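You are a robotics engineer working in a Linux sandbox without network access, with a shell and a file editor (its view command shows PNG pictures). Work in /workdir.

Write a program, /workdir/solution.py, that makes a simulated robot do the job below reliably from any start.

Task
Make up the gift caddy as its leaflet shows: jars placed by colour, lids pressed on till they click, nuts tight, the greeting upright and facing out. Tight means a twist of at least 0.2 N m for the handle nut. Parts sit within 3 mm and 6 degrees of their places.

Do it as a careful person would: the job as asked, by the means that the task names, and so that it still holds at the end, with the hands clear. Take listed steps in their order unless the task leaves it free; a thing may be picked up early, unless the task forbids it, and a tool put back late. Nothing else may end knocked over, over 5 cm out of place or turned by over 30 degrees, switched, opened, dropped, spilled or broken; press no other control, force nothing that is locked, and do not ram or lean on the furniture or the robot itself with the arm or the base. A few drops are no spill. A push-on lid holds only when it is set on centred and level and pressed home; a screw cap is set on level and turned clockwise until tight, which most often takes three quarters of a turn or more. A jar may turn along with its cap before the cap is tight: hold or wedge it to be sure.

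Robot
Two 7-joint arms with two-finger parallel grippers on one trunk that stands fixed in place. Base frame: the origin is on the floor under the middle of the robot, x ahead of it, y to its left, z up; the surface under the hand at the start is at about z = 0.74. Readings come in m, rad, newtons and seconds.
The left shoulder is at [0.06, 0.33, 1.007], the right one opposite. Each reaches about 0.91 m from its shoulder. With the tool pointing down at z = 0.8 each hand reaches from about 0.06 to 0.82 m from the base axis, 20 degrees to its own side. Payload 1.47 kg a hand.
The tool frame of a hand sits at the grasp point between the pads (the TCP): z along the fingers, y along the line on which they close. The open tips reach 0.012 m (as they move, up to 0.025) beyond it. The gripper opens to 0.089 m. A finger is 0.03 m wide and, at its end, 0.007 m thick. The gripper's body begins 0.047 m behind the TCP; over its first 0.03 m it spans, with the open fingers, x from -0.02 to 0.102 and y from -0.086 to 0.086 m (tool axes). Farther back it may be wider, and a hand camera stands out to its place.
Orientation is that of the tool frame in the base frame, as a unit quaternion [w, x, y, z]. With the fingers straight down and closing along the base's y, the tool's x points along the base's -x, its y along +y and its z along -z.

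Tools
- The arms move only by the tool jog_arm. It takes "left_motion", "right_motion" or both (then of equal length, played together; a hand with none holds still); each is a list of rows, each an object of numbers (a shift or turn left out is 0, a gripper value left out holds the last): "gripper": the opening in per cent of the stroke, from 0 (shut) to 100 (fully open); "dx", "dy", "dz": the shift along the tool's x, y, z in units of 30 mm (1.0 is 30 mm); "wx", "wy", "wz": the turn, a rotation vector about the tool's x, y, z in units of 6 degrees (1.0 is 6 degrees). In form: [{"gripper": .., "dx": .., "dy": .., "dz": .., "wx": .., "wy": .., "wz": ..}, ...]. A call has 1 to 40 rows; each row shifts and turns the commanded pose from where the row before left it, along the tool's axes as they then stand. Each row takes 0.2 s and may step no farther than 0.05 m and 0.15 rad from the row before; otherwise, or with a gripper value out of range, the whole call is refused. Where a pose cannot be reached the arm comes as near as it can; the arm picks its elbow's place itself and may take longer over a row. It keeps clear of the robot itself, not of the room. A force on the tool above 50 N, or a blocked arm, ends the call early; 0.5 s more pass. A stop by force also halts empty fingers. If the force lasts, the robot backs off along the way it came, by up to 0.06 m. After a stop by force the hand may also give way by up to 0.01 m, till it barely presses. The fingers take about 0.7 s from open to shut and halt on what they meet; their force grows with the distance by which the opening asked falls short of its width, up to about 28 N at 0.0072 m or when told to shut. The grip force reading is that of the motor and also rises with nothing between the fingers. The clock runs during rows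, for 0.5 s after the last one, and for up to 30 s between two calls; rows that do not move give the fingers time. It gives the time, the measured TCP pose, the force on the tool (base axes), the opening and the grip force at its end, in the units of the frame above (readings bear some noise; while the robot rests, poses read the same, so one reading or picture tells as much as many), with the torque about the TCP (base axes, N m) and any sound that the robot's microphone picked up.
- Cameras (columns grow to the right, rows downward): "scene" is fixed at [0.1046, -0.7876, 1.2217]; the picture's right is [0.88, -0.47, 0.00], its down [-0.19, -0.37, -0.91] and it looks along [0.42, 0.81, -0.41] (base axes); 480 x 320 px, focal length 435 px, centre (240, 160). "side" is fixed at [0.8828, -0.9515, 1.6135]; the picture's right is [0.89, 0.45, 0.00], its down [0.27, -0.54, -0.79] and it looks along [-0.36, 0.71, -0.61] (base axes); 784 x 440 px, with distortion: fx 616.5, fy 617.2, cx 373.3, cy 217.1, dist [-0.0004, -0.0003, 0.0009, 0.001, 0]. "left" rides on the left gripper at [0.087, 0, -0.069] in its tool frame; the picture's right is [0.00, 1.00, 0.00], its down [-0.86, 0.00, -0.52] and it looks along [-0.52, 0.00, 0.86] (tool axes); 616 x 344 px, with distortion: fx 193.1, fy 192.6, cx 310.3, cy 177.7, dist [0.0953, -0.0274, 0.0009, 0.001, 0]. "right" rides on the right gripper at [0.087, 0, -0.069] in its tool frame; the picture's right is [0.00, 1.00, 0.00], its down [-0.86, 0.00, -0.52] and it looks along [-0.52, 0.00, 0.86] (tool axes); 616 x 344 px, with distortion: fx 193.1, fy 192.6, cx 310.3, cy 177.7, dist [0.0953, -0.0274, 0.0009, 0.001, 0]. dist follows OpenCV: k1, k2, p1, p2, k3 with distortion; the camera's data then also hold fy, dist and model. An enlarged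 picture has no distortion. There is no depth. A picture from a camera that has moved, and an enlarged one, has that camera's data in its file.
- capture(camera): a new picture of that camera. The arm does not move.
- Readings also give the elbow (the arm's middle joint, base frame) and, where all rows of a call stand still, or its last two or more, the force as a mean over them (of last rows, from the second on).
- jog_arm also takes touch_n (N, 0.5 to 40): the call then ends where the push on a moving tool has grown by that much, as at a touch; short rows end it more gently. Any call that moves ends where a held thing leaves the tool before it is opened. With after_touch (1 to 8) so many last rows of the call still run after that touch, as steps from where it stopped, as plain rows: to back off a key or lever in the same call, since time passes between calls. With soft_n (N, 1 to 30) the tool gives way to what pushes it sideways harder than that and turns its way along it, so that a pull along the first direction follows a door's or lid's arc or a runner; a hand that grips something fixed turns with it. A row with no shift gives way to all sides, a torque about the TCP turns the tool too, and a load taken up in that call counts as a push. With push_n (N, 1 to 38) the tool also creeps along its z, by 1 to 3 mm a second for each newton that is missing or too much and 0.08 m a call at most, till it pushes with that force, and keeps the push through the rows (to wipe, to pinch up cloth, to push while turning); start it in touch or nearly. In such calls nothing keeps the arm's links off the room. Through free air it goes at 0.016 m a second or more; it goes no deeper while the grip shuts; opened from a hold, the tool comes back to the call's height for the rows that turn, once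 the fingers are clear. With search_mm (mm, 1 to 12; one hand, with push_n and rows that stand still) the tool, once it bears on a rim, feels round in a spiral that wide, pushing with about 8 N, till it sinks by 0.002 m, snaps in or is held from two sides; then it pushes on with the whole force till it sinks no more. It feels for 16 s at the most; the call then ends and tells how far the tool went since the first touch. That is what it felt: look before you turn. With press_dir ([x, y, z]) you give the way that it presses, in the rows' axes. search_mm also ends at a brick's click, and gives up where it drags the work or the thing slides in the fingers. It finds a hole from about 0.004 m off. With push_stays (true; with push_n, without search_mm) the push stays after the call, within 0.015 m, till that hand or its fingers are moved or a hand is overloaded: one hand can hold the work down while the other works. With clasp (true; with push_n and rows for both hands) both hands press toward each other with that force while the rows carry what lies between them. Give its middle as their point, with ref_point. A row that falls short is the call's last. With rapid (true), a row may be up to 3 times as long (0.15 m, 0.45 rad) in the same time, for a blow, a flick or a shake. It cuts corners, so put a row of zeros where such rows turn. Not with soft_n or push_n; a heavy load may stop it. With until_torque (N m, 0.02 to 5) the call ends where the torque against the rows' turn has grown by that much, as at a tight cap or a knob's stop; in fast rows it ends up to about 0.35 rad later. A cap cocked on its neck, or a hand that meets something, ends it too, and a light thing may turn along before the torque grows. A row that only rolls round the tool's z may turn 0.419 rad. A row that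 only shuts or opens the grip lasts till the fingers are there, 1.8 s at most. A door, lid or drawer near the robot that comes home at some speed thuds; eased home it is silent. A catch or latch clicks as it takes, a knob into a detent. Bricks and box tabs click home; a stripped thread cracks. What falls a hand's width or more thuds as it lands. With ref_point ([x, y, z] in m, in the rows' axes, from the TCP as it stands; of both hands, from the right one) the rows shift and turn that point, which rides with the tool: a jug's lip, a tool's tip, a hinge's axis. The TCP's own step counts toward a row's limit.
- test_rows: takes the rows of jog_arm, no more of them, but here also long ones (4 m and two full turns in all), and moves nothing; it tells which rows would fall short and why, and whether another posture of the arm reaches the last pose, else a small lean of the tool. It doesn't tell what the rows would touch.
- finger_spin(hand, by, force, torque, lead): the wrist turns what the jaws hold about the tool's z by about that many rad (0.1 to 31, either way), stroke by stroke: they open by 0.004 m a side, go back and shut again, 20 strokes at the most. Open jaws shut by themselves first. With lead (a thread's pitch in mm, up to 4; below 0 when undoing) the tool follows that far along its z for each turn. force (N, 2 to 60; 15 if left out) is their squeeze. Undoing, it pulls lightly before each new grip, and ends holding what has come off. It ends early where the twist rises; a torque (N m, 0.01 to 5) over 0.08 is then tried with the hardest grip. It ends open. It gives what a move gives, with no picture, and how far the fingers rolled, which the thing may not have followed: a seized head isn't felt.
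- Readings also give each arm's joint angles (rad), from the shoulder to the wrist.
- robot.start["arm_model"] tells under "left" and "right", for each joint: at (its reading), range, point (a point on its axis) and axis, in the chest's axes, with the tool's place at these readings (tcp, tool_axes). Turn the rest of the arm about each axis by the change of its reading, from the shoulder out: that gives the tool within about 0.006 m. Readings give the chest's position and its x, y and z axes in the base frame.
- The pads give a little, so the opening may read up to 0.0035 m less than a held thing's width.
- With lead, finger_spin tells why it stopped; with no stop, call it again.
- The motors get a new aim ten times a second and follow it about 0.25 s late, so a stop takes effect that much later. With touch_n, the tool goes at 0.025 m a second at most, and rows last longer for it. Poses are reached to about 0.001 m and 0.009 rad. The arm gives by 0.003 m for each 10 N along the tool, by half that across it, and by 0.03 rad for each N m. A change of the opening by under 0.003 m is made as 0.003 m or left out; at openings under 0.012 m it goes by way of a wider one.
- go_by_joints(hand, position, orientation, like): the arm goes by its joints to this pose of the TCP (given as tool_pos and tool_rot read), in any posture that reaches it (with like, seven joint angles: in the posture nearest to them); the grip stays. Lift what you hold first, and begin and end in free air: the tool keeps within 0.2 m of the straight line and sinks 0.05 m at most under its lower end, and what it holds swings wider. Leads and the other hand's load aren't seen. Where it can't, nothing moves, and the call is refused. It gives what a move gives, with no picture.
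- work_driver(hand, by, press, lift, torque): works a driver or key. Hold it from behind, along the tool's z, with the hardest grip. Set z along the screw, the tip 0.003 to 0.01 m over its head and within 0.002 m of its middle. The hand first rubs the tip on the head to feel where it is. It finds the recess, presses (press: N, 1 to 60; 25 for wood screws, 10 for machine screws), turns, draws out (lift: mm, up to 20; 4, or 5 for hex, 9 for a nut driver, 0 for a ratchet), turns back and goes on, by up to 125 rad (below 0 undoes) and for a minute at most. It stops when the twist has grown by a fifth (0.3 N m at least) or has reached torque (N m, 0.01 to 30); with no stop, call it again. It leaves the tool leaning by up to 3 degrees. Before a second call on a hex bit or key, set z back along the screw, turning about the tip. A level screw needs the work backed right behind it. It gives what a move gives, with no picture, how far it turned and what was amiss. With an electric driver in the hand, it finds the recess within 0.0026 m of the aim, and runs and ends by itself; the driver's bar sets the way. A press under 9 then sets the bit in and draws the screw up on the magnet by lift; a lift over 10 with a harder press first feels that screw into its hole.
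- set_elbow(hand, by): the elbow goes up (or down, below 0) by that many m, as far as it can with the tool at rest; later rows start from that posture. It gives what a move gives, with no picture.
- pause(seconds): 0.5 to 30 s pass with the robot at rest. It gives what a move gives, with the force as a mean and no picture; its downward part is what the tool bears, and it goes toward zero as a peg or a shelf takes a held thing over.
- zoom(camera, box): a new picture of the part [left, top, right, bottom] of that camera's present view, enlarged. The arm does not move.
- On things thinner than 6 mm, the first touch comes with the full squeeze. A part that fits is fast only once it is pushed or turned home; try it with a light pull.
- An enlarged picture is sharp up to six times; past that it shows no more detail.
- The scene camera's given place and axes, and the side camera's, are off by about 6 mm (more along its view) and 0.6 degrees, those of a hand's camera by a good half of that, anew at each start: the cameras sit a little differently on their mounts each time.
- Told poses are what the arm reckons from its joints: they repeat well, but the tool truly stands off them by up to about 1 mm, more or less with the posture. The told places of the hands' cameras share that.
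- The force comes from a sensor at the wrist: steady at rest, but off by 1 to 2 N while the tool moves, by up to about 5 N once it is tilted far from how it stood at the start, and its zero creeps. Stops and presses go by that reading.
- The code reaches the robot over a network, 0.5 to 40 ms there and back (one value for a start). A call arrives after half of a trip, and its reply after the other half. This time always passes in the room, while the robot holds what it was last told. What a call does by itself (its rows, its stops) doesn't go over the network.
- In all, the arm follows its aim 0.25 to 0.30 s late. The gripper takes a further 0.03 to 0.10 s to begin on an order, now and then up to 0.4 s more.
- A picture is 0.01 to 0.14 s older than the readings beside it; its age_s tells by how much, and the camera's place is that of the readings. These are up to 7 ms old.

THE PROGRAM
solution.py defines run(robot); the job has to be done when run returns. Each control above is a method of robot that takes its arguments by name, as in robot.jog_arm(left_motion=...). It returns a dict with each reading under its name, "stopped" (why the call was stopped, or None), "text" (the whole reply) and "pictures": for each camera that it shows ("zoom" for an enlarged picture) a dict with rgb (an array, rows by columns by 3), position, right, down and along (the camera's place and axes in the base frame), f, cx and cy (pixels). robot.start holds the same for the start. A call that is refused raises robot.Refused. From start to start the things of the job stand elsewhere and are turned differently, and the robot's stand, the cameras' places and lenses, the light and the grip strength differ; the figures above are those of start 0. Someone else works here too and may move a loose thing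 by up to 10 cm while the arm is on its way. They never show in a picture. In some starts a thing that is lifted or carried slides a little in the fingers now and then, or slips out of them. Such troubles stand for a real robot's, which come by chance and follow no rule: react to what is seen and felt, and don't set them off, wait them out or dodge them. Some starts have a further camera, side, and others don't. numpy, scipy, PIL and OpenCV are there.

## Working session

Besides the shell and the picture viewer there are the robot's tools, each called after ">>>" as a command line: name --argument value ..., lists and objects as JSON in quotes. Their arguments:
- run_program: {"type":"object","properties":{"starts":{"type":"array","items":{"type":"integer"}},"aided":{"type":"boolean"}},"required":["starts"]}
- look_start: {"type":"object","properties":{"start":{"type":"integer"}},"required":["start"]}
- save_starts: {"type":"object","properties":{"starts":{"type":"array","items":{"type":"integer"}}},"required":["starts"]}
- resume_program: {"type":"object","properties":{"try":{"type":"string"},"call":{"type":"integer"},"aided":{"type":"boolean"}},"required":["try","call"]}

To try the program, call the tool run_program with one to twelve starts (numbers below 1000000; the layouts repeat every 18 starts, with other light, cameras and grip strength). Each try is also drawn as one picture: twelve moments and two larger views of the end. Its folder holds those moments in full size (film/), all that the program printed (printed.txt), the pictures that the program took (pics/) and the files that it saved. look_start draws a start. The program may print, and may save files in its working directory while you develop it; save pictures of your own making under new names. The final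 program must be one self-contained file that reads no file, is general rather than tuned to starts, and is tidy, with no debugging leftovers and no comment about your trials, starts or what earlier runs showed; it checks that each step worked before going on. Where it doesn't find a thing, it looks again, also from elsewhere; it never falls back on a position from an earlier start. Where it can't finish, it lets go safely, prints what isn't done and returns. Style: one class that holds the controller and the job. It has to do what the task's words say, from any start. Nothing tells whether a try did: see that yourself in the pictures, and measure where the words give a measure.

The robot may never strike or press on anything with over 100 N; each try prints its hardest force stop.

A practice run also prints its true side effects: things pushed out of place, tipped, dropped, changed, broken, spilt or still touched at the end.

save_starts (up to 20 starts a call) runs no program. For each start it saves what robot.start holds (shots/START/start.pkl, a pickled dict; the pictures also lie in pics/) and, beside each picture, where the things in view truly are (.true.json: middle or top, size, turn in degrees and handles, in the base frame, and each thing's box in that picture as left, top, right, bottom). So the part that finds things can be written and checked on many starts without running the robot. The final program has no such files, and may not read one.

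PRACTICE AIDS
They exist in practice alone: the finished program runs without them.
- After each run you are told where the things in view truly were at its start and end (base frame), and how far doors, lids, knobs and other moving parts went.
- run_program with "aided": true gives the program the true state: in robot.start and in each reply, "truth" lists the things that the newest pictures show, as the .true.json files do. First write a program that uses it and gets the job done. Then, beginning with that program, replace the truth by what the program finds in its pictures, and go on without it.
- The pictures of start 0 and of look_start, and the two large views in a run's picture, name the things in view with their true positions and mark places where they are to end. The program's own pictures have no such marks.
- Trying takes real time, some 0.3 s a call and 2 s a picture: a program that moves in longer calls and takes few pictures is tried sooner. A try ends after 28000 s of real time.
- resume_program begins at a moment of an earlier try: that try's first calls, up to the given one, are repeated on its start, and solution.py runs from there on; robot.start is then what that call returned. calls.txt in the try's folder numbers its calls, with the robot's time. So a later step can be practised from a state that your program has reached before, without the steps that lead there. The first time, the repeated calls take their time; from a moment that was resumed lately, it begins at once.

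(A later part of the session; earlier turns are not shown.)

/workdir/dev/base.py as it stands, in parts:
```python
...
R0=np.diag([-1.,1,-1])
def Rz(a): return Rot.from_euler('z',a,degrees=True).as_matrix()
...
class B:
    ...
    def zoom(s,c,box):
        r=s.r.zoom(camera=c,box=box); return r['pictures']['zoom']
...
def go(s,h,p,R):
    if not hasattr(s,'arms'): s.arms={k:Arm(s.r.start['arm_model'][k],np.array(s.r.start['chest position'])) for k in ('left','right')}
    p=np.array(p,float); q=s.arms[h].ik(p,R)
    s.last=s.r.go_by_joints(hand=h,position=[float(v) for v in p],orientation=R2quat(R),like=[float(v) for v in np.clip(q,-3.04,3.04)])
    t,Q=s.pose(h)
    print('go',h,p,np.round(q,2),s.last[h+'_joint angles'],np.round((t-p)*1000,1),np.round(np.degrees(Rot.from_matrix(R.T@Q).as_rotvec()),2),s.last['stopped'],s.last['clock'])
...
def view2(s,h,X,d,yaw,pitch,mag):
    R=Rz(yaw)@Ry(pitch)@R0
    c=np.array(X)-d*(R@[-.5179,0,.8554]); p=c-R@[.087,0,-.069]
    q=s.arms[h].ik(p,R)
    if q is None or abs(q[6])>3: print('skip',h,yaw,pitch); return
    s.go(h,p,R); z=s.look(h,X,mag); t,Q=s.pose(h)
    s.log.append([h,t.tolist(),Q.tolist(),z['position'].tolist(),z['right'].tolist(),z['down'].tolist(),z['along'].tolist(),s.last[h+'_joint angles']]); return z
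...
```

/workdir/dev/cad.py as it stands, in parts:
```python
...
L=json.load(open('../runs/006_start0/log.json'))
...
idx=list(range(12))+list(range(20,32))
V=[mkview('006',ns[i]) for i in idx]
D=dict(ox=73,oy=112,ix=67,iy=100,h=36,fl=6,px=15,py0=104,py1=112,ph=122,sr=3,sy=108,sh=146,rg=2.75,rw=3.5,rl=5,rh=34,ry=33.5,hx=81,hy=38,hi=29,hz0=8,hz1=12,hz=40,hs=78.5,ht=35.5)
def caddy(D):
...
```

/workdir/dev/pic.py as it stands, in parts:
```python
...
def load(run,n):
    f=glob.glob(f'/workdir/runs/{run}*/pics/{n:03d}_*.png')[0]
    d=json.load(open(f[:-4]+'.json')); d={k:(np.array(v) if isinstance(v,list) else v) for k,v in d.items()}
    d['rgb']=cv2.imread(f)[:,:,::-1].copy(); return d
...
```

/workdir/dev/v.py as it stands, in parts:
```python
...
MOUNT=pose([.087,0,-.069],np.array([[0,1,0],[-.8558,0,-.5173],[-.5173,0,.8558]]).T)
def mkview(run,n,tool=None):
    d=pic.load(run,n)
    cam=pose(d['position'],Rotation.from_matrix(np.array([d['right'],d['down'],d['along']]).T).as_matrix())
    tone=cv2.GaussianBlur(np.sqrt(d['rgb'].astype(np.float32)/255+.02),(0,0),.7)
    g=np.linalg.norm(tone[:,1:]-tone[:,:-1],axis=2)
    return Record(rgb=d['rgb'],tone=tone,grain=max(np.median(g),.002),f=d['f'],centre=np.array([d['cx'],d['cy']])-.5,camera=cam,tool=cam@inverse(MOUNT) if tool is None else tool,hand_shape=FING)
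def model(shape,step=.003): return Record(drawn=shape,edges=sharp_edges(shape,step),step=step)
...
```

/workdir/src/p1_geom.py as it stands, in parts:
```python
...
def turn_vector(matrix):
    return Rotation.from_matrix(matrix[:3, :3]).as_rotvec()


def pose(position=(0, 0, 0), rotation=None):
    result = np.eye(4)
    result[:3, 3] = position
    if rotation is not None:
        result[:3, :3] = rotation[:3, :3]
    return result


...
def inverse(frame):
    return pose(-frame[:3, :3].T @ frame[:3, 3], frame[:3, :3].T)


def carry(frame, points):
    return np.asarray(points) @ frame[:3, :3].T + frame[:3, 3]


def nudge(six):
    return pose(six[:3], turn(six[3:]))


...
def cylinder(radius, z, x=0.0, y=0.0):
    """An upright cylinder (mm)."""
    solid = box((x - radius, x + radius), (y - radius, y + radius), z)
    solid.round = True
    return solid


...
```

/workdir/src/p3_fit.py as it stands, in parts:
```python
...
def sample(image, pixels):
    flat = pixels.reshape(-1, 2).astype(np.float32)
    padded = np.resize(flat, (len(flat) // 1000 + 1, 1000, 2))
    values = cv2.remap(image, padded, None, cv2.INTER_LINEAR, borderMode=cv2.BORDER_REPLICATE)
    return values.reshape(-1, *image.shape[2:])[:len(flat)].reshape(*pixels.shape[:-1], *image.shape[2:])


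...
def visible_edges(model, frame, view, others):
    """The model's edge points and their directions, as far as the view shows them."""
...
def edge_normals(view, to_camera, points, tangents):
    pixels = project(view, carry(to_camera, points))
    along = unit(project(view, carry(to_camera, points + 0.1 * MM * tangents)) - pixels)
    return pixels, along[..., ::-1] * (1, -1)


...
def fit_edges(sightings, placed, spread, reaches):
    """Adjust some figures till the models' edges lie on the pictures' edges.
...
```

View /workdir/dev/a.png

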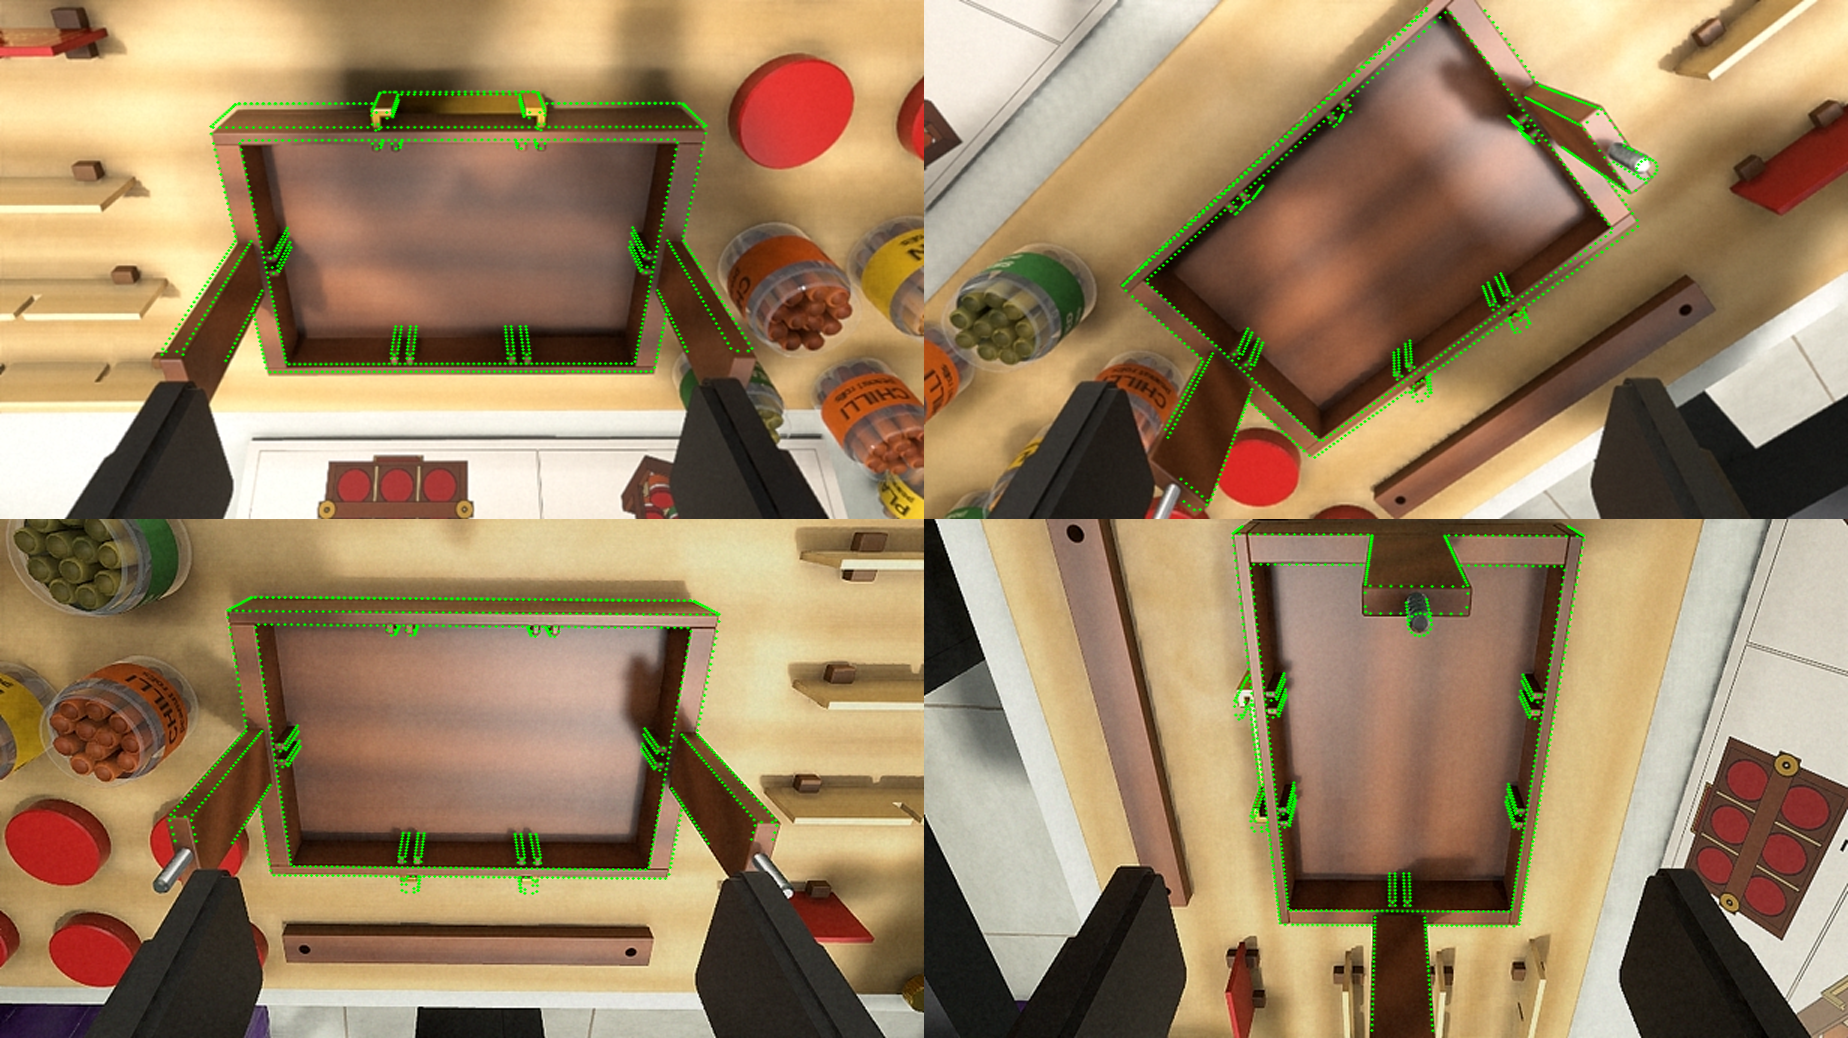

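```bash
cd /workdir/dev; cat > dims.py <<'E'
from v import *
def scan(make,D,views,frames,keys,rng=1.5,step=.1,st=.002,verbose=True):
    for k in keys:
        offs=np.arange(-rng,rng+1e-9,step); sc=[]
        M0=model(make(D),st); E=dict(D); E[k]+=.013; M1=model(make(E),st)
        for v,T in zip(views,frames):
            P0,T0=visible_edges(M0,T,v,[]); P1,_=visible_edges(M1,T,v,[])
            if len(P0)<3 or len(P1)<3: continue
            from scipy.spatial import cKDTree
            d,i=cKDTree(P1).query(P0); mv=(P1[i]-P0)/.013; mv-=T0*(mv*T0).sum(1,keepdims=True); m=(d<3e-5)&(np.linalg.norm(mv,axis=1)>.4e-3)
            if not m.any(): continue
            P=P0[m][None]+offs[:,None,None]*mv[m][None]
            px,n=edge_normals(v,inverse(v.camera)@T,P,T0[m][None])
            g=np.linalg.norm(sample(v.tone,px+.5*n)-sample(v.tone,px-.5*n),axis=-1); sc.append(np.sqrt(g).sum(1))
        if not sc: continue
        s=np.sum(sc,0); j=s.argmax(); D[k]=round(D[k]+offs[j],2)
        if verbose: print('%s=%.2f(%.2f)'%(k,D[k],s[j]/s.mean()),end=' ')
    if verbose: print()
E
cat > cad2.py <<'E'
from cad import *
from dims import scan
import pickle
from scipy.optimize import least_squares
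told=[v.camera.copy() for v in V]
C=pose([.525,.02,.752])
for v,i in zip(V,range(24)): v.camera=v.camera@nudge(np.array([4.4,-2.8,.1,-7.1,-3.4,7.1] if i<12 else [-2.4,2.2,-2.3,-9.1,-3.2,-3.5])/1000)
for it in range(3):
    M=model(caddy(D),.002)
    for v in V:
        x,f=fit_edges([(v,M,[])],lambda x:[(v.camera@nudge(x),C)],[.005]*3+[.02]*3,[3,2,1.5,1.2]); v.camera=v.camera@nudge(x)
    scan(caddy,D,V,[C]*24,[k for k in D if k not in('fl','oy')],2 if it==0 else .8)
pickle.dump([v.camera for v in V],open('cams006.pkl','wb'))
for lo in (0,12):
  for name in ('cam','tool'):
    base=[told[i] if name=='cam' else pose(L[idx[i]][1],np.array(L[idx[i]][2]))@MOUNT for i in range(lo,lo+12)]
    def res(x):
        out=[]
        for b,v in zip(base,V[lo:lo+12]):
            A=inverse(C@nudge(np.r_[x[6:9],0,0,x[9]]))@b@nudge(x[:6]); B=inverse(C)@v.camera; E=A@inverse(B)
            out.append(np.r_[carry(E,[0,0,.05])-[0,0,.05],turn_vector(E)*.15])
        return np.array(out).ravel()*1000
    r=least_squares(res,np.zeros(10)); print(lo,name,r.x*1000,r.fun.reshape(-1,6).std(0))
E
python3 cad2.py
```

```text
ox=72.80(1.48) ix=67.20(1.41) iy=100.10(1.39) h=35.90(1.10) px=15.70(1.45) py0=103.50(1.18) py1=111.70(1.34) ph=124.00(1.35) sr=1.80(1.34) sy=107.80(1.22) sh=145.70(1.08) rg=2.75(1.21) rw=3.40(1.20) rl=4.80(1.13) rh=32.60(1.10) ry=34.00(1.24) hx=80.90(1.23) hy=39.90(1.06) hi=30.30(1.27) hz0=6.60(1.11) hz1=10.30(1.09) hz=38.00(1.14) hs=78.40(1.10) ht=34.60(1.08) 
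ox=72.80(1.10) ix=67.20(1.09) iy=100.10(1.09) h=35.90(1.02) px=15.80(1.11) py0=103.60(1.05) py1=111.70(1.08) ph=124.50(1.06) sr=1.90(1.22) sy=107.80(1.11) sh=145.60(1.04) rg=2.75(1.06) rw=3.40(1.05) rl=4.70(1.04) rh=32.40(1.01) ry=34.00(1.05) hx=81.00(1.09) hy=40.00(1.04) hi=30.30(1.03) hz0=6.80(1.02) hz1=9.70(1.02) hz=37.20(1.06) hs=78.20(1.02) ht=34.60(1.04) 
ox=72.80(1.11) ix=67.20(1.09) iy=100.10(1.09) h=35.90(1.02) px=15.80(1.12) py0=103.60(1.05) py1=111.80(1.09) ph=124.60(1.04) sr=1.90(1.19) sy=107.90(1.12) sh=145.50(1.03) rg=2.75(1.06) rw=3.40(1.05) rl=4.70(1.03) rh=32.40(1.01) ry=34.10(1.05) hx=81.00(1.08) hy=40.00(1.04) hi=30.30(1.03) hz0=6.70(1.02) hz1=9.70(1.01) hz=36.40(1.05) hs=78.10(1.02) ht=34.90(1.08) 
0 cam [ 3.2987 -2.7188 -0.0345 -6.4544  0.1283  4.6812  0.8911 -0.1076 -0.2338  3.6126] [0.1487 0.1965 0.2283 0.1766 0.21   0.1474]
0 tool [ 3.3436 -2.2248 -0.5048 -6.442  -0.4512  6.0909  0.2454  0.809  -1.1026  3.5931] [0.3039 0.3083 0.1985 0.2426 0.2455 0.2065]
12 cam [-2.7995  2.1252 -1.2361 -8.154  -1.9577 -3.0917 -0.9105 -0.3174 -1.5396 -2.3933] [0.1655 0.1252 0.215  0.2287 0.2123 0.1005]
12 tool [-3.0069  2.4791 -1.1227 -8.0685 -1.1998 -3.4687 -0.0779  0.075  -1.1404 -0.7971] [0.218  0.1701 0.2086 0.2668 0.2202 0.1443]
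```

```bash
cd /workdir/dev
cat > parts.py <<'E'
from v import *
from dims import scan
CR=nudge(np.array([3.3,-2.72,-.03,-6.45,.13,4.68])/1e3); CL=nudge(np.array([-2.8,2.13,-1.24,-8.15,-1.96,-3.09])/1e3)
def vw(run,n,c):
    v=mkview(run,n); v.camera=v.camera@c; return v
def rect(v,O,a,b,ra,rb,s=6,g=.8,grid=5):
    d=dict(position=v.camera[:3,3],right=v.camera[:3,0],down=v.camera[:3,1],along=v.camera[:3,2],f=v.f,cx=v.centre[0],cy=v.centre[1],rgb=v.rgb)
    return pic.rect(d,O,a,b,ra,rb,s,g,grid)
if __name__=='__main__':
    a=np.hstack([rect(vw('006',32,CR),[.488,-.22,.752],[0,-1,0],[0,0,-1],(-75,75),(-45,15)),rect(vw('006',40,CR),[.413,-.18,.752],[0,-1,0],[0,0,-1],(-45,45),(-50,10)),rect(vw('006',43,CR),[.415,-.18,.762],[0,-1,0],[-1,0,0],(-30,30),(-30,30))])
    b=np.hstack([rect(vw('006',34,CR),[.618,-.24,.752],[0,-1,0],[0,0,-1],(-110,110),(-45,15)),rect(vw('006',50,CR),[.375,.02,.764],[0,-1,0],[-1,0,0],(55,135),(-30,30))])
    c=np.hstack([rect(vw('006',88,CL),[.733,.359,.761],[0,1,0],[1,0,0],(-50,50),(-40,40)),rect(vw('006',84,CL),[.538,.355,.812],[0,1,0],[1,0,0],(-40,40),(-40,40)),rect(vw('006',81,CL),[.538,.355+.026,.752],[1,0,0],[0,0,-1],(-30,30),(-70,10)),rect(vw('004',21,CR),[.345,-.208,.766],[0,1,0],[1,0,0],(-30,30),(-40,40))])
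    cv2.imwrite('a.png',np.vstack([a,b,c]))
E
python3 parts.py
```

```text
(no output)
```

View /workdir/dev/a.png

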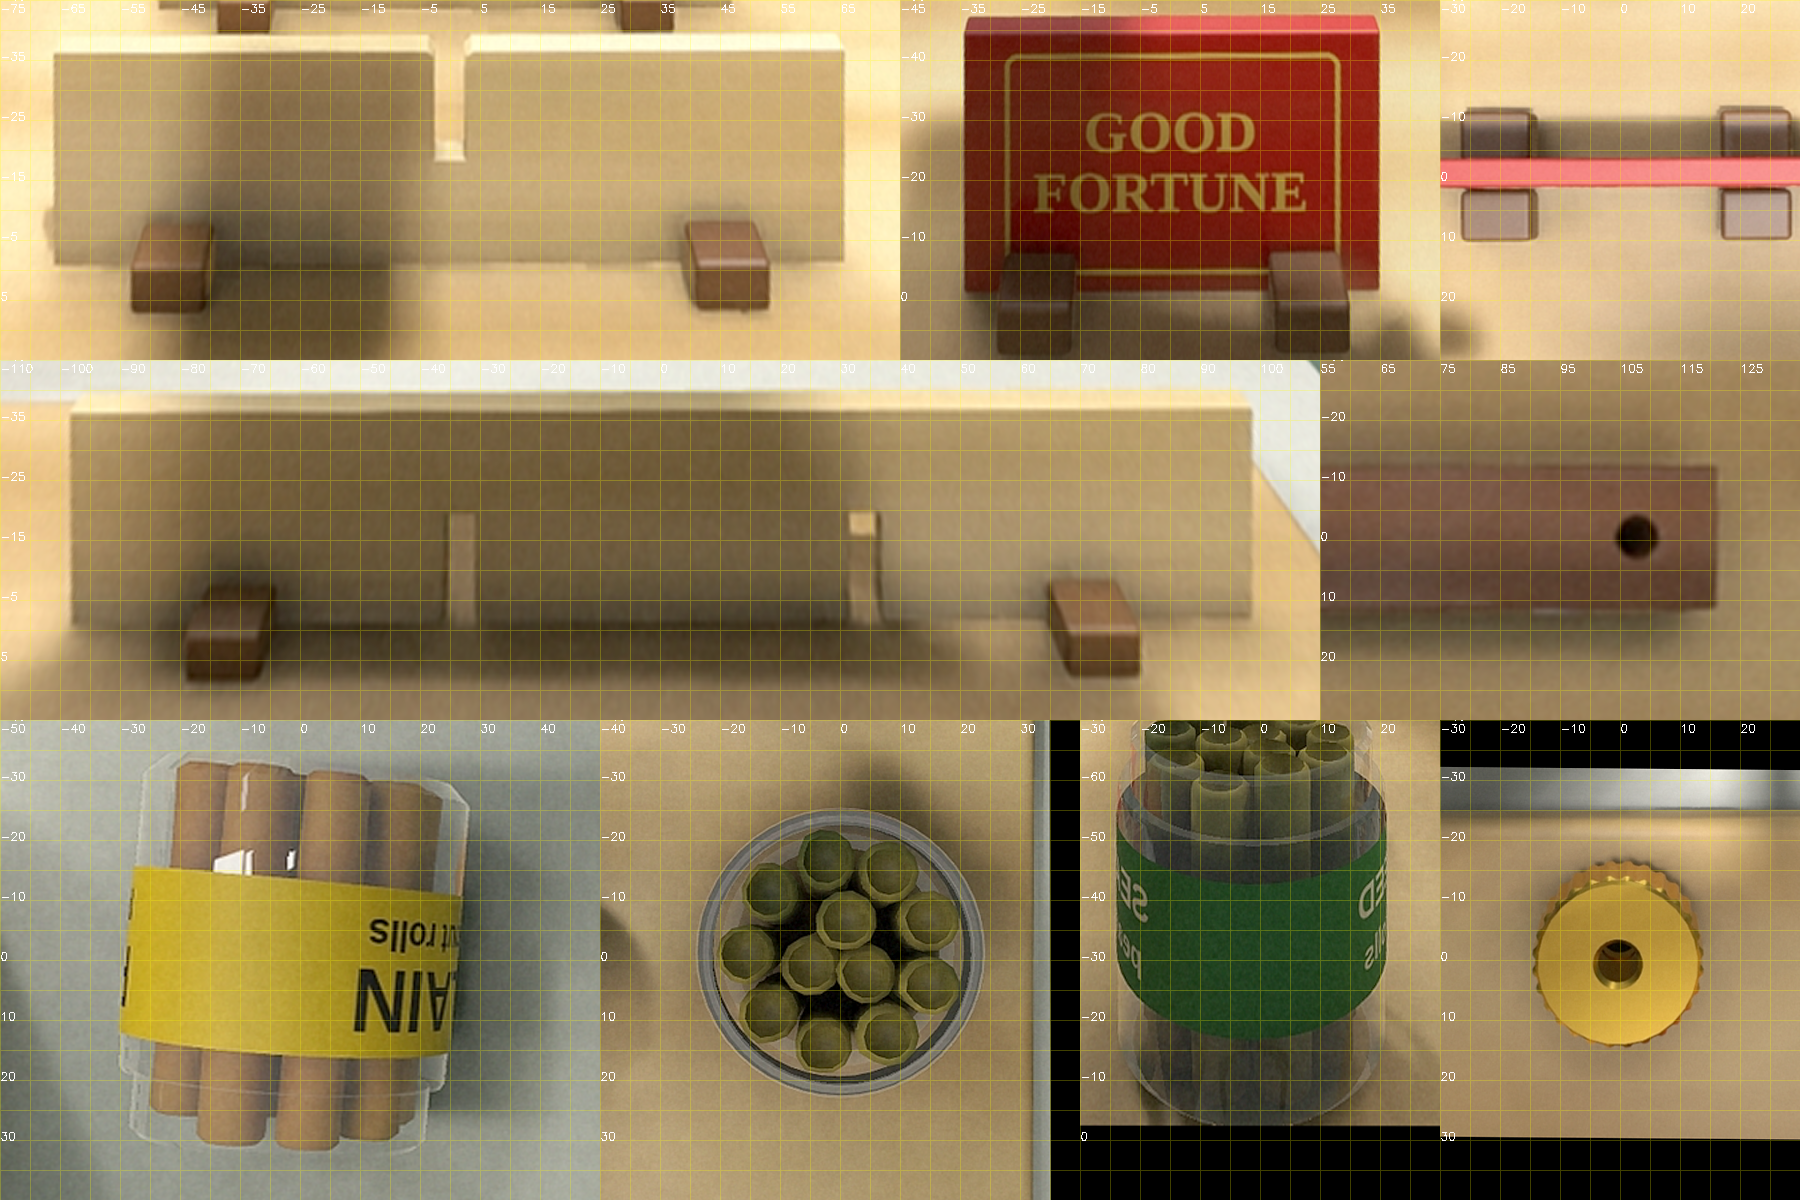

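```bash
cd /workdir; cat dev/base.py > solution.py; cat >> solution.py <<'E'
import time,json,io,contextlib
def run(robot):
  b=B(robot); b.log=[]
  with contextlib.redirect_stdout(io.StringIO()):
    b.go('left',[0.35,0.42,1.05],Rz(90)@R0)
    b.view2('right',[.52,-.1,.752],.42,180,31,1)
    b.view2('right',[.60,-.0,.752],.42,90,31,1)
    b.go('right',[0.35,-0.35,1.05],Rz(-90)@R0)
    b.view2('left',[.52,.3,.752],.42,180,31,1)
    b.view2('left',[.75,.1,.85],.35,-90,-20,1)
    b.view2('left',[.524,.128,.885],.16,180,-25,6)
    b.go('left',[0.45,0.3,0.95],Rz(-90)@R0)
  def show(tag):
    p,R=b.pose('left'); z=b.zoom('left',[260,100,360,160])
    A=np.array([z['right'],z['down'],z['along']]).T@np.array([[0,1,0],[-.8558,0,-.5173],[-.5173,0,.8558]])
    G=Rz(-90)@R0
    print(tag,np.round((p-[.45,.3,.95])*1e3,1),np.round(Rot.from_matrix(R@G.T).as_rotvec()*1e3,1),np.round((z['position']-A@[.087,0,-.069]-[.45,.3,.95])*1e3,1),np.round(Rot.from_matrix(A@G.T).as_rotvec()*1e3,1),b.last['clock'],b.last['left_wrist_force'])
  show('go')
  for k,v,n in (('dx',.01,4),('dx',-.01,4),('dy',.02,3),('dy',-.01,3),('dz',.01,3),('wz',.02,3),('wz',-.02,3),('dz',1,2),('dz',-1,2),('dx',1,1),('dx',-1,1)):
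    for i in range(n):
      b.last=robot.jog_arm(left_motion=[{k:v}]); show(f'{k}{v}')
  b.last=robot.pause(seconds=2); show('pause')
  b.last=robot.jog_arm(left_motion=[{'gripper':50}]); show('grip'); print(b.last['left_opening'])
E
```

```text
(no output)
```

>>> run_program --starts '[0]' --aided true

```text
start 0: the program ran to its end; ended at 46 s after 72 calls; force stops 0; side effects: none; picture: runs/007_start0/film.png
truly, at the start (base frame, m): gift caddy middle [0.52, 0.02, 0.825], turned -90.0 degrees; long divider middle [0.62, -0.24, 0.77], turned -90.0 degrees; short divider middle [0.555, -0.22, 0.77], turned -90.0 degrees; short divider middle [0.49, -0.22, 0.77], turned -90.0 degrees; plain roll jar middle [0.538, 0.269, 0.782], turned -90.0 degrees; plain roll jar middle [0.733, 0.359, 0.765], turned -95.0 degrees; seaweed roll jar middle [0.623, 0.183, 0.782], turned -90.0 degrees; seaweed roll jar middle [0.538, 0.355, 0.782], turned -90.0 degrees; chilli roll jar middle [0.542, 0.195, 0.782], turned 23.0 degrees; chilli roll jar middle [0.64, 0.278, 0.782], turned -62.0 degrees; carrying bar middle [0.375, 0.02, 0.758], turned -90.0 degrees; greeting plaque middle [0.415, -0.18, 0.774], turned -90.0 degrees; handle nut middle [0.345, -0.208, 0.759], turned 56.0 degrees; handle nut middle [0.338, -0.298, 0.759], turned -81.0 degrees; jar lid middle [0.368, 0.269, 0.759], turned -90.0 degrees; jar lid middle [0.453, 0.355, 0.759], turned -90.0 degrees
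truly, at the end (base frame, m): gift caddy middle [0.52, 0.02, 0.825], turned -90.0 degrees; long divider middle [0.62, -0.24, 0.77], turned -90.0 degrees; short divider middle [0.555, -0.22, 0.77], turned -90.0 degrees; short divider middle [0.49, -0.22, 0.77], turned -90.0 degrees; plain roll jar middle [0.538, 0.269, 0.782], turned -90.0 degrees; plain roll jar middle [0.733, 0.359, 0.765], turned -95.0 degrees; seaweed roll jar middle [0.623, 0.183, 0.782], turned -90.0 degrees; seaweed roll jar middle [0.538, 0.355, 0.782], turned -90.0 degrees; chilli roll jar middle [0.542, 0.195, 0.782], turned 23.0 degrees; chilli roll jar middle [0.64, 0.278, 0.782], turned -62.0 degrees; carrying bar middle [0.375, 0.02, 0.758], turned -90.0 degrees; greeting plaque middle [0.415, -0.18, 0.774], turned -90.0 degrees; handle nut middle [0.345, -0.208, 0.759], turned 56.0 degrees; handle nut middle [0.338, -0.298, 0.759], turned -81.0 degrees; jar lid middle [0.368, 0.269, 0.759], turned -90.0 degrees; jar lid middle [0.453, 0.355, 0.759], turned -90.0 degrees
.1]
dx-0.01 [-0.4  0.5  0.2] [ 4.2 -1.4  2.8] [-1.2 -0.  -0.1] [ 3.8 -1.9  1.8] 24.5 [0.1, 0.0, 0.1]
dx-0.01 [0.7 0.2 0.4] [ 4.2 -1.4  2.8] [-0.2 -0.7 -0.1] [ 4.2 -2.   1.7] 25.3 [0.1, -0.1, 0.0]
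dx-0.01 [0.6 0.3 0.3] [ 4.2 -1.4  2.8] [-0.3 -0.6 -0.2] [ 4.2 -1.8  1.9] 26.1 [0.0, 0.2, 0.2]
dy0.02 [0.6 0.3 0.3] [ 4.2 -1.4  2.8] [-0.3 -0.6 -0.1] [ 4.2 -1.9  1.9] 26.8 [0.0, 0.0, 0.2]
dy0.02 [ 1.8 -0.4  0.2] [ 4.2 -1.4  2.8] [ 0.7 -1.   0.1] [ 4.1 -2.1  1.7] 27.6 [0.0, 0.1, 0.2]
dy0.02 [ 1.7 -0.3  0.1] [ 4.2 -1.4  2.8] [ 0.6 -0.9 -0.1] [ 4.1 -1.8  1.9] 28.4 [-0.1, 0.2, 0.1]
dy-0.01 [ 1.7 -0.3  0.1] [ 4.2 -1.4  2.8] [ 0.6 -1.   0. ] [ 4.1 -1.9  1.9] 29.2 [0.0, -0.1, 0.1]
dy-0.01 [ 1.7 -0.3  0.1] [ 4.2 -1.4  2.8] [ 0.6 -1.   0. ] [ 4.1 -1.9  1.9] 29.9 [0.0, 0.2, 0.1]
dy-0.01 [ 1.7 -0.3  0.1] [ 4.2 -1.4  2.8] [ 0.6 -1.   0. ] [ 4.1 -1.9  1.9] 30.7 [-0.2, 0.1, 0.3]
dz0.01 [ 1.7 -0.3  0.1] [ 4.2 -1.4  2.8] [ 0.6 -1.   0. ] [ 4.1 -1.9  1.9] 31.5 [0.0, 0.2, 0.1]
dz0.01 [ 1.6 -0.5 -1. ] [ 4.2 -1.4  2.8] [ 0.5 -0.9 -1.3] [ 3.9 -2.   2. ] 32.3 [0.2, 0.1, 0.1]
dz0.01 [ 1.6 -0.5 -0.9] [ 4.2 -1.4  2.8] [ 0.5 -0.9 -1.1] [ 3.9 -2.3  2. ] 33.0 [0.1, 0.1, 0.1]
wz0.02 [ 1.6 -0.5 -0.9] [ 4.2 -1.4  2.8] [ 0.5 -0.9 -1.1] [ 3.9 -2.3  2. ] 33.8 [0.2, 0.1, 0.1]
wz0.02 [ 1.6 -0.5 -0.9] [ 4.2 -1.4 -5.7] [ 0.9 -0.9 -1.1] [ 3.7 -1.7 -6.4] 34.6 [0.3, 0.2, 0.0]
wz0.02 [ 1.6 -0.5 -0.9] [ 4.2 -1.4 -5.7] [ 0.9 -0.9 -1.1] [ 3.7 -1.7 -6.4] 35.4 [0.3, 0.2, 0.1]
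wz-0.02 [ 1.6 -0.5 -0.9] [ 4.2 -1.4 -5.7] [ 0.9 -0.9 -1.1] [ 3.7 -1.7 -6.5] 36.1 [0.2, 0.1, 0.1]
wz-0.02 [ 1.6 -0.5 -0.9] [ 4.2 -1.4 -5.7] [ 0.9 -0.9 -1.1] [ 3.7 -1.7 -6.4] 36.9 [0.3, 0.2, 0.1]
wz-0.02 [ 1.6 -0.5 -0.9] [ 4.2 -1.4 -5.7] [ 0.9 -0.9 -1.1] [ 3.7 -1.7 -6.5] 37.7 [0.2, 0.3, 0.3]
dz1 [  1.3  -0.6 -31. ] [2.8 0.  2.8] [  0.3  -1.2 -31.4] [ 0.9 -0.4  0.4] 38.5 [0.0, 0.0, -0.1]
dz1 [  1.3  -0.1 -61. ] [-0.   2.8  2.8] [  0.1  -0.6 -61.4] [0.1 0.8 2.1] 39.2 [0.4, 0.2, 0.3]
dz-1 [  1.    0.1 -30.5] [ 0.  -2.8  2.8] [  0.2  -0.5 -30.6] [-0.1 -2.3  2.4] 40.0 [0.0, 0.1, 0.4]
dz-1 [ 0.5  0.2 -1.1] [ 0.  -2.8  2.8] [-0.5 -0.4 -1.4] [-0.1 -1.2  2.2] 40.8 [-0.2, 0.4, -0.3]
dx1 [ 1.1 29.5 -0.9] [-2.8 -0.   2.8] [ 0.  29.  -1.4] [-1.5 -0.9  2.1] 41.5 [0.1, 0.2, 0.4]
dx-1 [ 1.4 -0.6 -1.1] [0.  0.  1.4] [ 0.3 -1.3 -1.4] [ 0.9 -0.5 -0. ] 42.3 [0.3, -0.2, 0.5]
pause [ 1.4 -0.4 -1.1] [0.  0.  1.4] [ 0.3 -1.  -1.4] [-0.4 -0.5 -0.3] 44.8 [0.1, 0.3, 0.3]
grip [ 1.4 -0.4 -1.1] [0.  0.  1.4] [ 0.3 -1.  -1.4] [-0.4 -0.5 -0.3] 46.0 [0.1, 0.1, 0.3]
0.0444
```

```bash
cd /workdir; head -7 runs/007_start0/printed.txt; cd dev; cat > t.py <<'E'
from parts import *
ns=[int(f.split('/')[-1][:3]) for f in sorted(glob.glob('../runs/007_start0/pics/*zoom.png'))]
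v=vw('007',ns[0],CR); print(v.f,v.centre,v.rgb.shape)
a=rect(v,[.52,.02,.752],[0,-1,0],[-1,0,0],(-480,440),(-380,280),1,1,20)
b=rect(vw('007',ns[2],CL),[.52,.02,.752],[0,-1,0],[-1,0,0],(-480,440),(-380,280),1,1,20)
c=[cv2.resize(pic.load('007',ns[i])['rgb'][:,:,::-1],(613,344)) for i in (1,3,4)]
cv2.imwrite('a.png',np.vstack([np.hstack([a,b])[:,:1839],np.hstack(c)]))
E
python3 t.py
```

```text
go [ 1.  -0.3  0.2] [ 4.2 -1.4  2.8] [-0.1 -0.5 -0. ] [ 3.9 -2.2  1.5] 19.9 [0.1, 0.0, 0.0]
dx0.01 [ 0.9 -0.1  0.1] [ 4.2 -1.4  2.8] [-0.2 -0.3 -0.1] [ 3.7 -2.   1.8] 20.6 [0.0, 0.2, 0.1]
dx0.01 [ 0.9 -0.1  0.1] [ 4.2 -1.4  2.8] [-0.2 -0.3 -0.1] [ 3.7 -2.1  1.8] 21.4 [0.1, 0.0, 0.1]
dx0.01 [ 0.9 -0.1  0.1] [ 4.2 -1.4  2.8] [-0.2 -0.3 -0.1] [ 3.7 -2.1  1.8] 22.2 [-0.1, 0.0, 0.1]
dx0.01 [-0.5  0.6  0.2] [ 4.2 -1.4  2.8] [-1.3  0.1 -0.2] [ 3.8 -1.8  2. ] 23.0 [0.1, 0.0, -0.1]
dx-0.01 [-0.4  0.5  0.3] [ 4.2 -1.4  2.8] [-1.2 -0.  -0.1] [ 3.8 -2.   1.8] 23.7 [0.2, -0.1, 0.1]
dx-0.01 [-0.4  0.5  0.2] [ 4.2 -1.4  2.8] [-1.2 -0.  -0.1] [ 3.8 -1.9  1.8] 24.5 [0.1, 0.0, 0.1]
195.1 [315.7 181.7] (346, 616, 3)
```

View /workdir/dev/a.png

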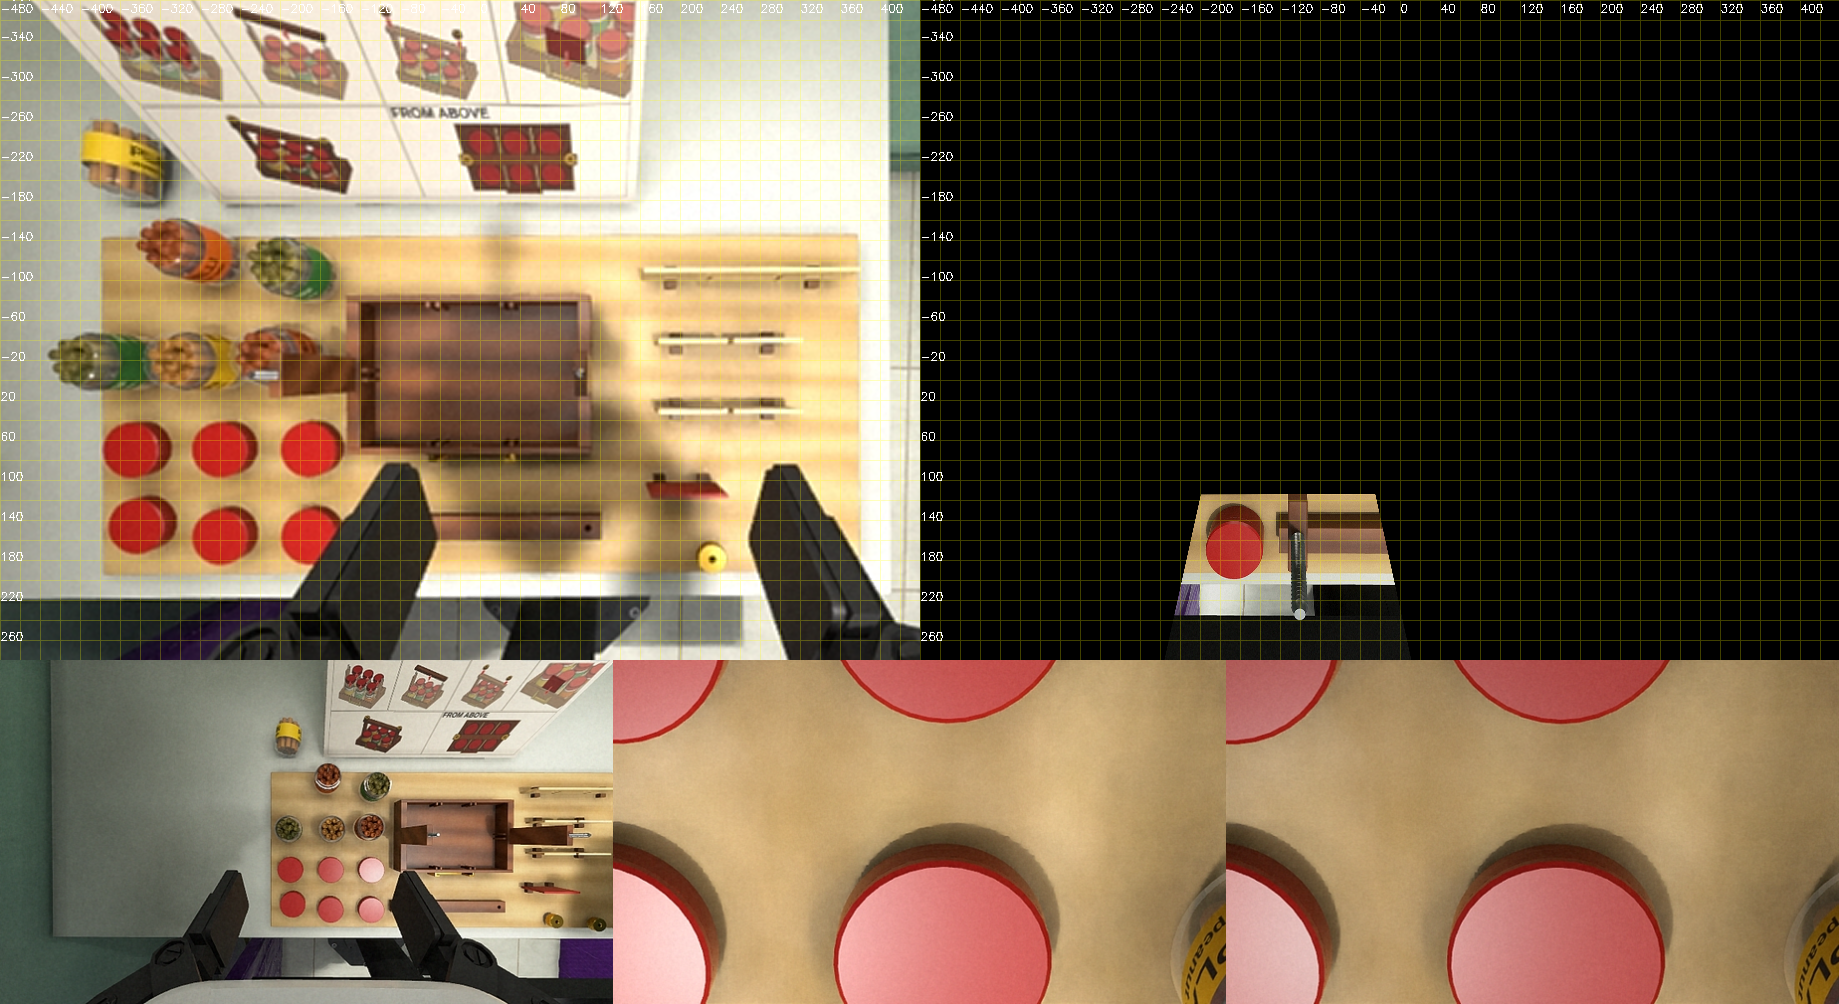

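```bash
cd /workdir/dev; cat > t.py <<'E'
from parts import *
ns=[int(f.split('/')[-1][:3]) for f in sorted(glob.glob('../runs/007_start0/pics/*zoom.png'))][3:]
lines=open('../runs/007_start0/printed.txt').read().splitlines()
M=model([cylinder(27,(0,14))],.002)
for n,l in zip(ns,lines):
    v=vw('007',n,CL); best=None
    T=[pose([.453,.269,.752]),pose([.453,.355,.752])]
    x,f=fit_edges([(v,M,[])],lambda x:[(v.camera,T[1]@nudge(np.r_[x,0,0,0,0]))],[.005,.005],[30,20,10,6,4,2,2])
    print(l[:64].ljust(64),np.round(x*1e3,2),np.round(f,2))
E
python3 t.py
```

```text
go [ 1.  -0.3  0.2] [ 4.2 -1.4  2.8] [-0.1 -0.5 -0. ] [ 3.9 -2.2 [-0.65  0.33] [1.]
dx0.01 [ 0.9 -0.1  0.1] [ 4.2 -1.4  2.8] [-0.2 -0.3 -0.1] [ 3.7  [-0.65  0.38] [1.]
dx0.01 [ 0.9 -0.1  0.1] [ 4.2 -1.4  2.8] [-0.2 -0.3 -0.1] [ 3.7  [-0.64  0.38] [1.]
dx0.01 [ 0.9 -0.1  0.1] [ 4.2 -1.4  2.8] [-0.2 -0.3 -0.1] [ 3.7  [-0.65  0.39] [1.]
dx0.01 [-0.5  0.6  0.2] [ 4.2 -1.4  2.8] [-1.3  0.1 -0.2] [ 3.8  [-0.82  0.23] [1.]
dx-0.01 [-0.4  0.5  0.3] [ 4.2 -1.4  2.8] [-1.2 -0.  -0.1] [ 3.8 [-0.84  0.24] [1.]
dx-0.01 [-0.4  0.5  0.2] [ 4.2 -1.4  2.8] [-1.2 -0.  -0.1] [ 3.8 [-0.83  0.22] [1.]
dx-0.01 [0.7 0.2 0.4] [ 4.2 -1.4  2.8] [-0.2 -0.7 -0.1] [ 4.2 -2 [-0.81  0.14] [1.]
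dx-0.01 [0.6 0.3 0.3] [ 4.2 -1.4  2.8] [-0.3 -0.6 -0.2] [ 4.2 -1 [-0.8   0.18] [1.]
dy0.02 [0.6 0.3 0.3] [ 4.2 -1.4  2.8] [-0.3 -0.6 -0.1] [ 4.2 -1. [-0.79  0.16] [1.]
dy0.02 [ 1.8 -0.4  0.2] [ 4.2 -1.4  2.8] [ 0.7 -1.   0.1] [ 4.1  [-0.78  0.22] [1.]
dy0.02 [ 1.7 -0.3  0.1] [ 4.2 -1.4  2.8] [ 0.6 -0.9 -0.1] [ 4.1  [-0.78  0.27] [1.]
dy-0.01 [ 1.7 -0.3  0.1] [ 4.2 -1.4  2.8] [ 0.6 -1.   0. ] [ 4.1 [-0.81  0.16] [1.]
dy-0.01 [ 1.7 -0.3  0.1] [ 4.2 -1.4  2.8] [ 0.6 -1.   0. ] [ 4.1 [-0.8   0.15] [1.]
dy-0.01 [ 1.7 -0.3  0.1] [ 4.2 -1.4  2.8] [ 0.6 -1.   0. ] [ 4.1 [-0.8   0.15] [1.]
dz0.01 [ 1.7 -0.3  0.1] [ 4.2 -1.4  2.8] [ 0.6 -1.   0. ] [ 4.1  [-0.81  0.16] [1.]
dz0.01 [ 1.6 -0.5 -1. ] [ 4.2 -1.4  2.8] [ 0.5 -0.9 -1.3] [ 3.9  [-0.78  0.24] [1.]
dz0.01 [ 1.6 -0.5 -0.9] [ 4.2 -1.4  2.8] [ 0.5 -0.9 -1.1] [ 3.9  [-0.79  0.25] [1.]
wz0.02 [ 1.6 -0.5 -0.9] [ 4.2 -1.4  2.8] [ 0.5 -0.9 -1.1] [ 3.9  [-0.8   0.23] [1.]
wz0.02 [ 1.6 -0.5 -0.9] [ 4.2 -1.4 -5.7] [ 0.9 -0.9 -1.1] [ 3.7  [-0.6   0.21] [1.]
wz0.02 [ 1.6 -0.5 -0.9] [ 4.2 -1.4 -5.7] [ 0.9 -0.9 -1.1] [ 3.7  [-0.6  0.2] [1.]
wz-0.02 [ 1.6 -0.5 -0.9] [ 4.2 -1.4 -5.7] [ 0.9 -0.9 -1.1] [ 3.7 [-0.59  0.2 ] [1.]
wz-0.02 [ 1.6 -0.5 -0.9] [ 4.2 -1.4 -5.7] [ 0.9 -0.9 -1.1] [ 3.7 [-0.6   0.21] [1.]
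wz-0.02 [ 1.6 -0.5 -0.9] [ 4.2 -1.4 -5.7] [ 0.9 -0.9 -1.1] [ 3.7 [-0.6  0.2] [1.]
dz1 [  1.3  -0.6 -31. ] [2.8 0.  2.8] [  0.3  -1.2 -31.4] [ 0.9  [-1.25  0.28] [1.]
dz1 [  1.3  -0.1 -61. ] [-0.   2.8  2.8] [  0.1  -0.6 -61.4] [0. [-1.57  0.89] [0.86]
dz-1 [  1.    0.1 -30.5] [ 0.  -2.8  2.8] [  0.2  -0.5 -30.6] [- [-0.57  0.2 ] [1.]
dz-1 [ 0.5  0.2 -1.1] [ 0.  -2.8  2.8] [-0.5 -0.4 -1.4] [-0.1 -1 [-0.91  0.19] [1.]
dx1 [ 1.1 29.5 -0.9] [-2.8 -0.   2.8] [ 0.  29.  -1.4] [-1.5 -0. [0.41 0.69] [0.38]
dx-1 [ 1.4 -0.6 -1.1] [0.  0.  1.4] [ 0.3 -1.3 -1.4] [ 0.9 -0.5  [-0.83 -0.13] [1.]
pause [ 1.4 -0.4 -1.1] [0.  0.  1.4] [ 0.3 -1.  -1.4] [-0.4 -0.5 [-0.86  0.05] [1.]
grip [ 1.4 -0.4 -1.1] [0.  0.  1.4] [ 0.3 -1.  -1.4] [-0.4 -0.5  [-0.87  0.04] [1.]
```

```bash
cd /workdir; cat dev/base.py > solution.py; cat >> solution.py <<'E'
import time,json,io,contextlib
def run(robot):
  b=B(robot); b.log=[]; rng=np.random.default_rng(0)
  for h,p,R in (('right',np.array([0.52,-0.02,0.95]),Rz(170)@R0),):
    with contextlib.redirect_stdout(io.StringIO()):
      b.go('left',[0.35,0.42,1.05],Rz(90)@R0)
      b.go(h,p,R)
    def show(tag):
      t,Q=b.pose(h)
      print(tag,np.round((t-p)*1e3,1),np.round(Rot.from_matrix(Q@R.T).as_rotvec()*1e3,0),b.last[h+'_joint angles'][:4])
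    def step(rows,tag,**kw):
      nonlocal p,R
      out=[]
      for d,w in rows:
        d=np.array(d,float)/1e3; w=np.array(w,float)/1e3
        out.append(dict(zip(('dx','dy','dz','wx','wy','wz'),map(float,np.r_[d/.03,w/np.radians(6)]))))
        p=p+R@d; R=R@Rot.from_rotvec(w).as_matrix()
      b.last=robot.jog_arm(**{h+'_motion':out},**kw); show(tag)
    show('go'); Z=(0,0,0)
    for i in range(6): step([((0,0,3*(-1)**i),Z)],'z3')
    for i in range(6): step([((3*(-1)**i,0,0),Z)],'x3')
    for i in range(6): step([((0,0,3*(-1)**i),(0,0,25*(-1)**i))],'z3w')
    for i in range(4): step([((0,0,4),Z)]*2,'z8t',touch_n=5)
    for i in range(6): step([((0,0,1.2),Z)],'z1.2')
    for i in range(4): step([((0,0,-4),(0,0,-25)),(Z,Z),((0,0,4),(0,0,25))],'wig')
    for i in range(4): step([(rng.normal(size=3)*5,rng.normal(size=3)*20)],'rnd')
E
```

```text
(no output)
```

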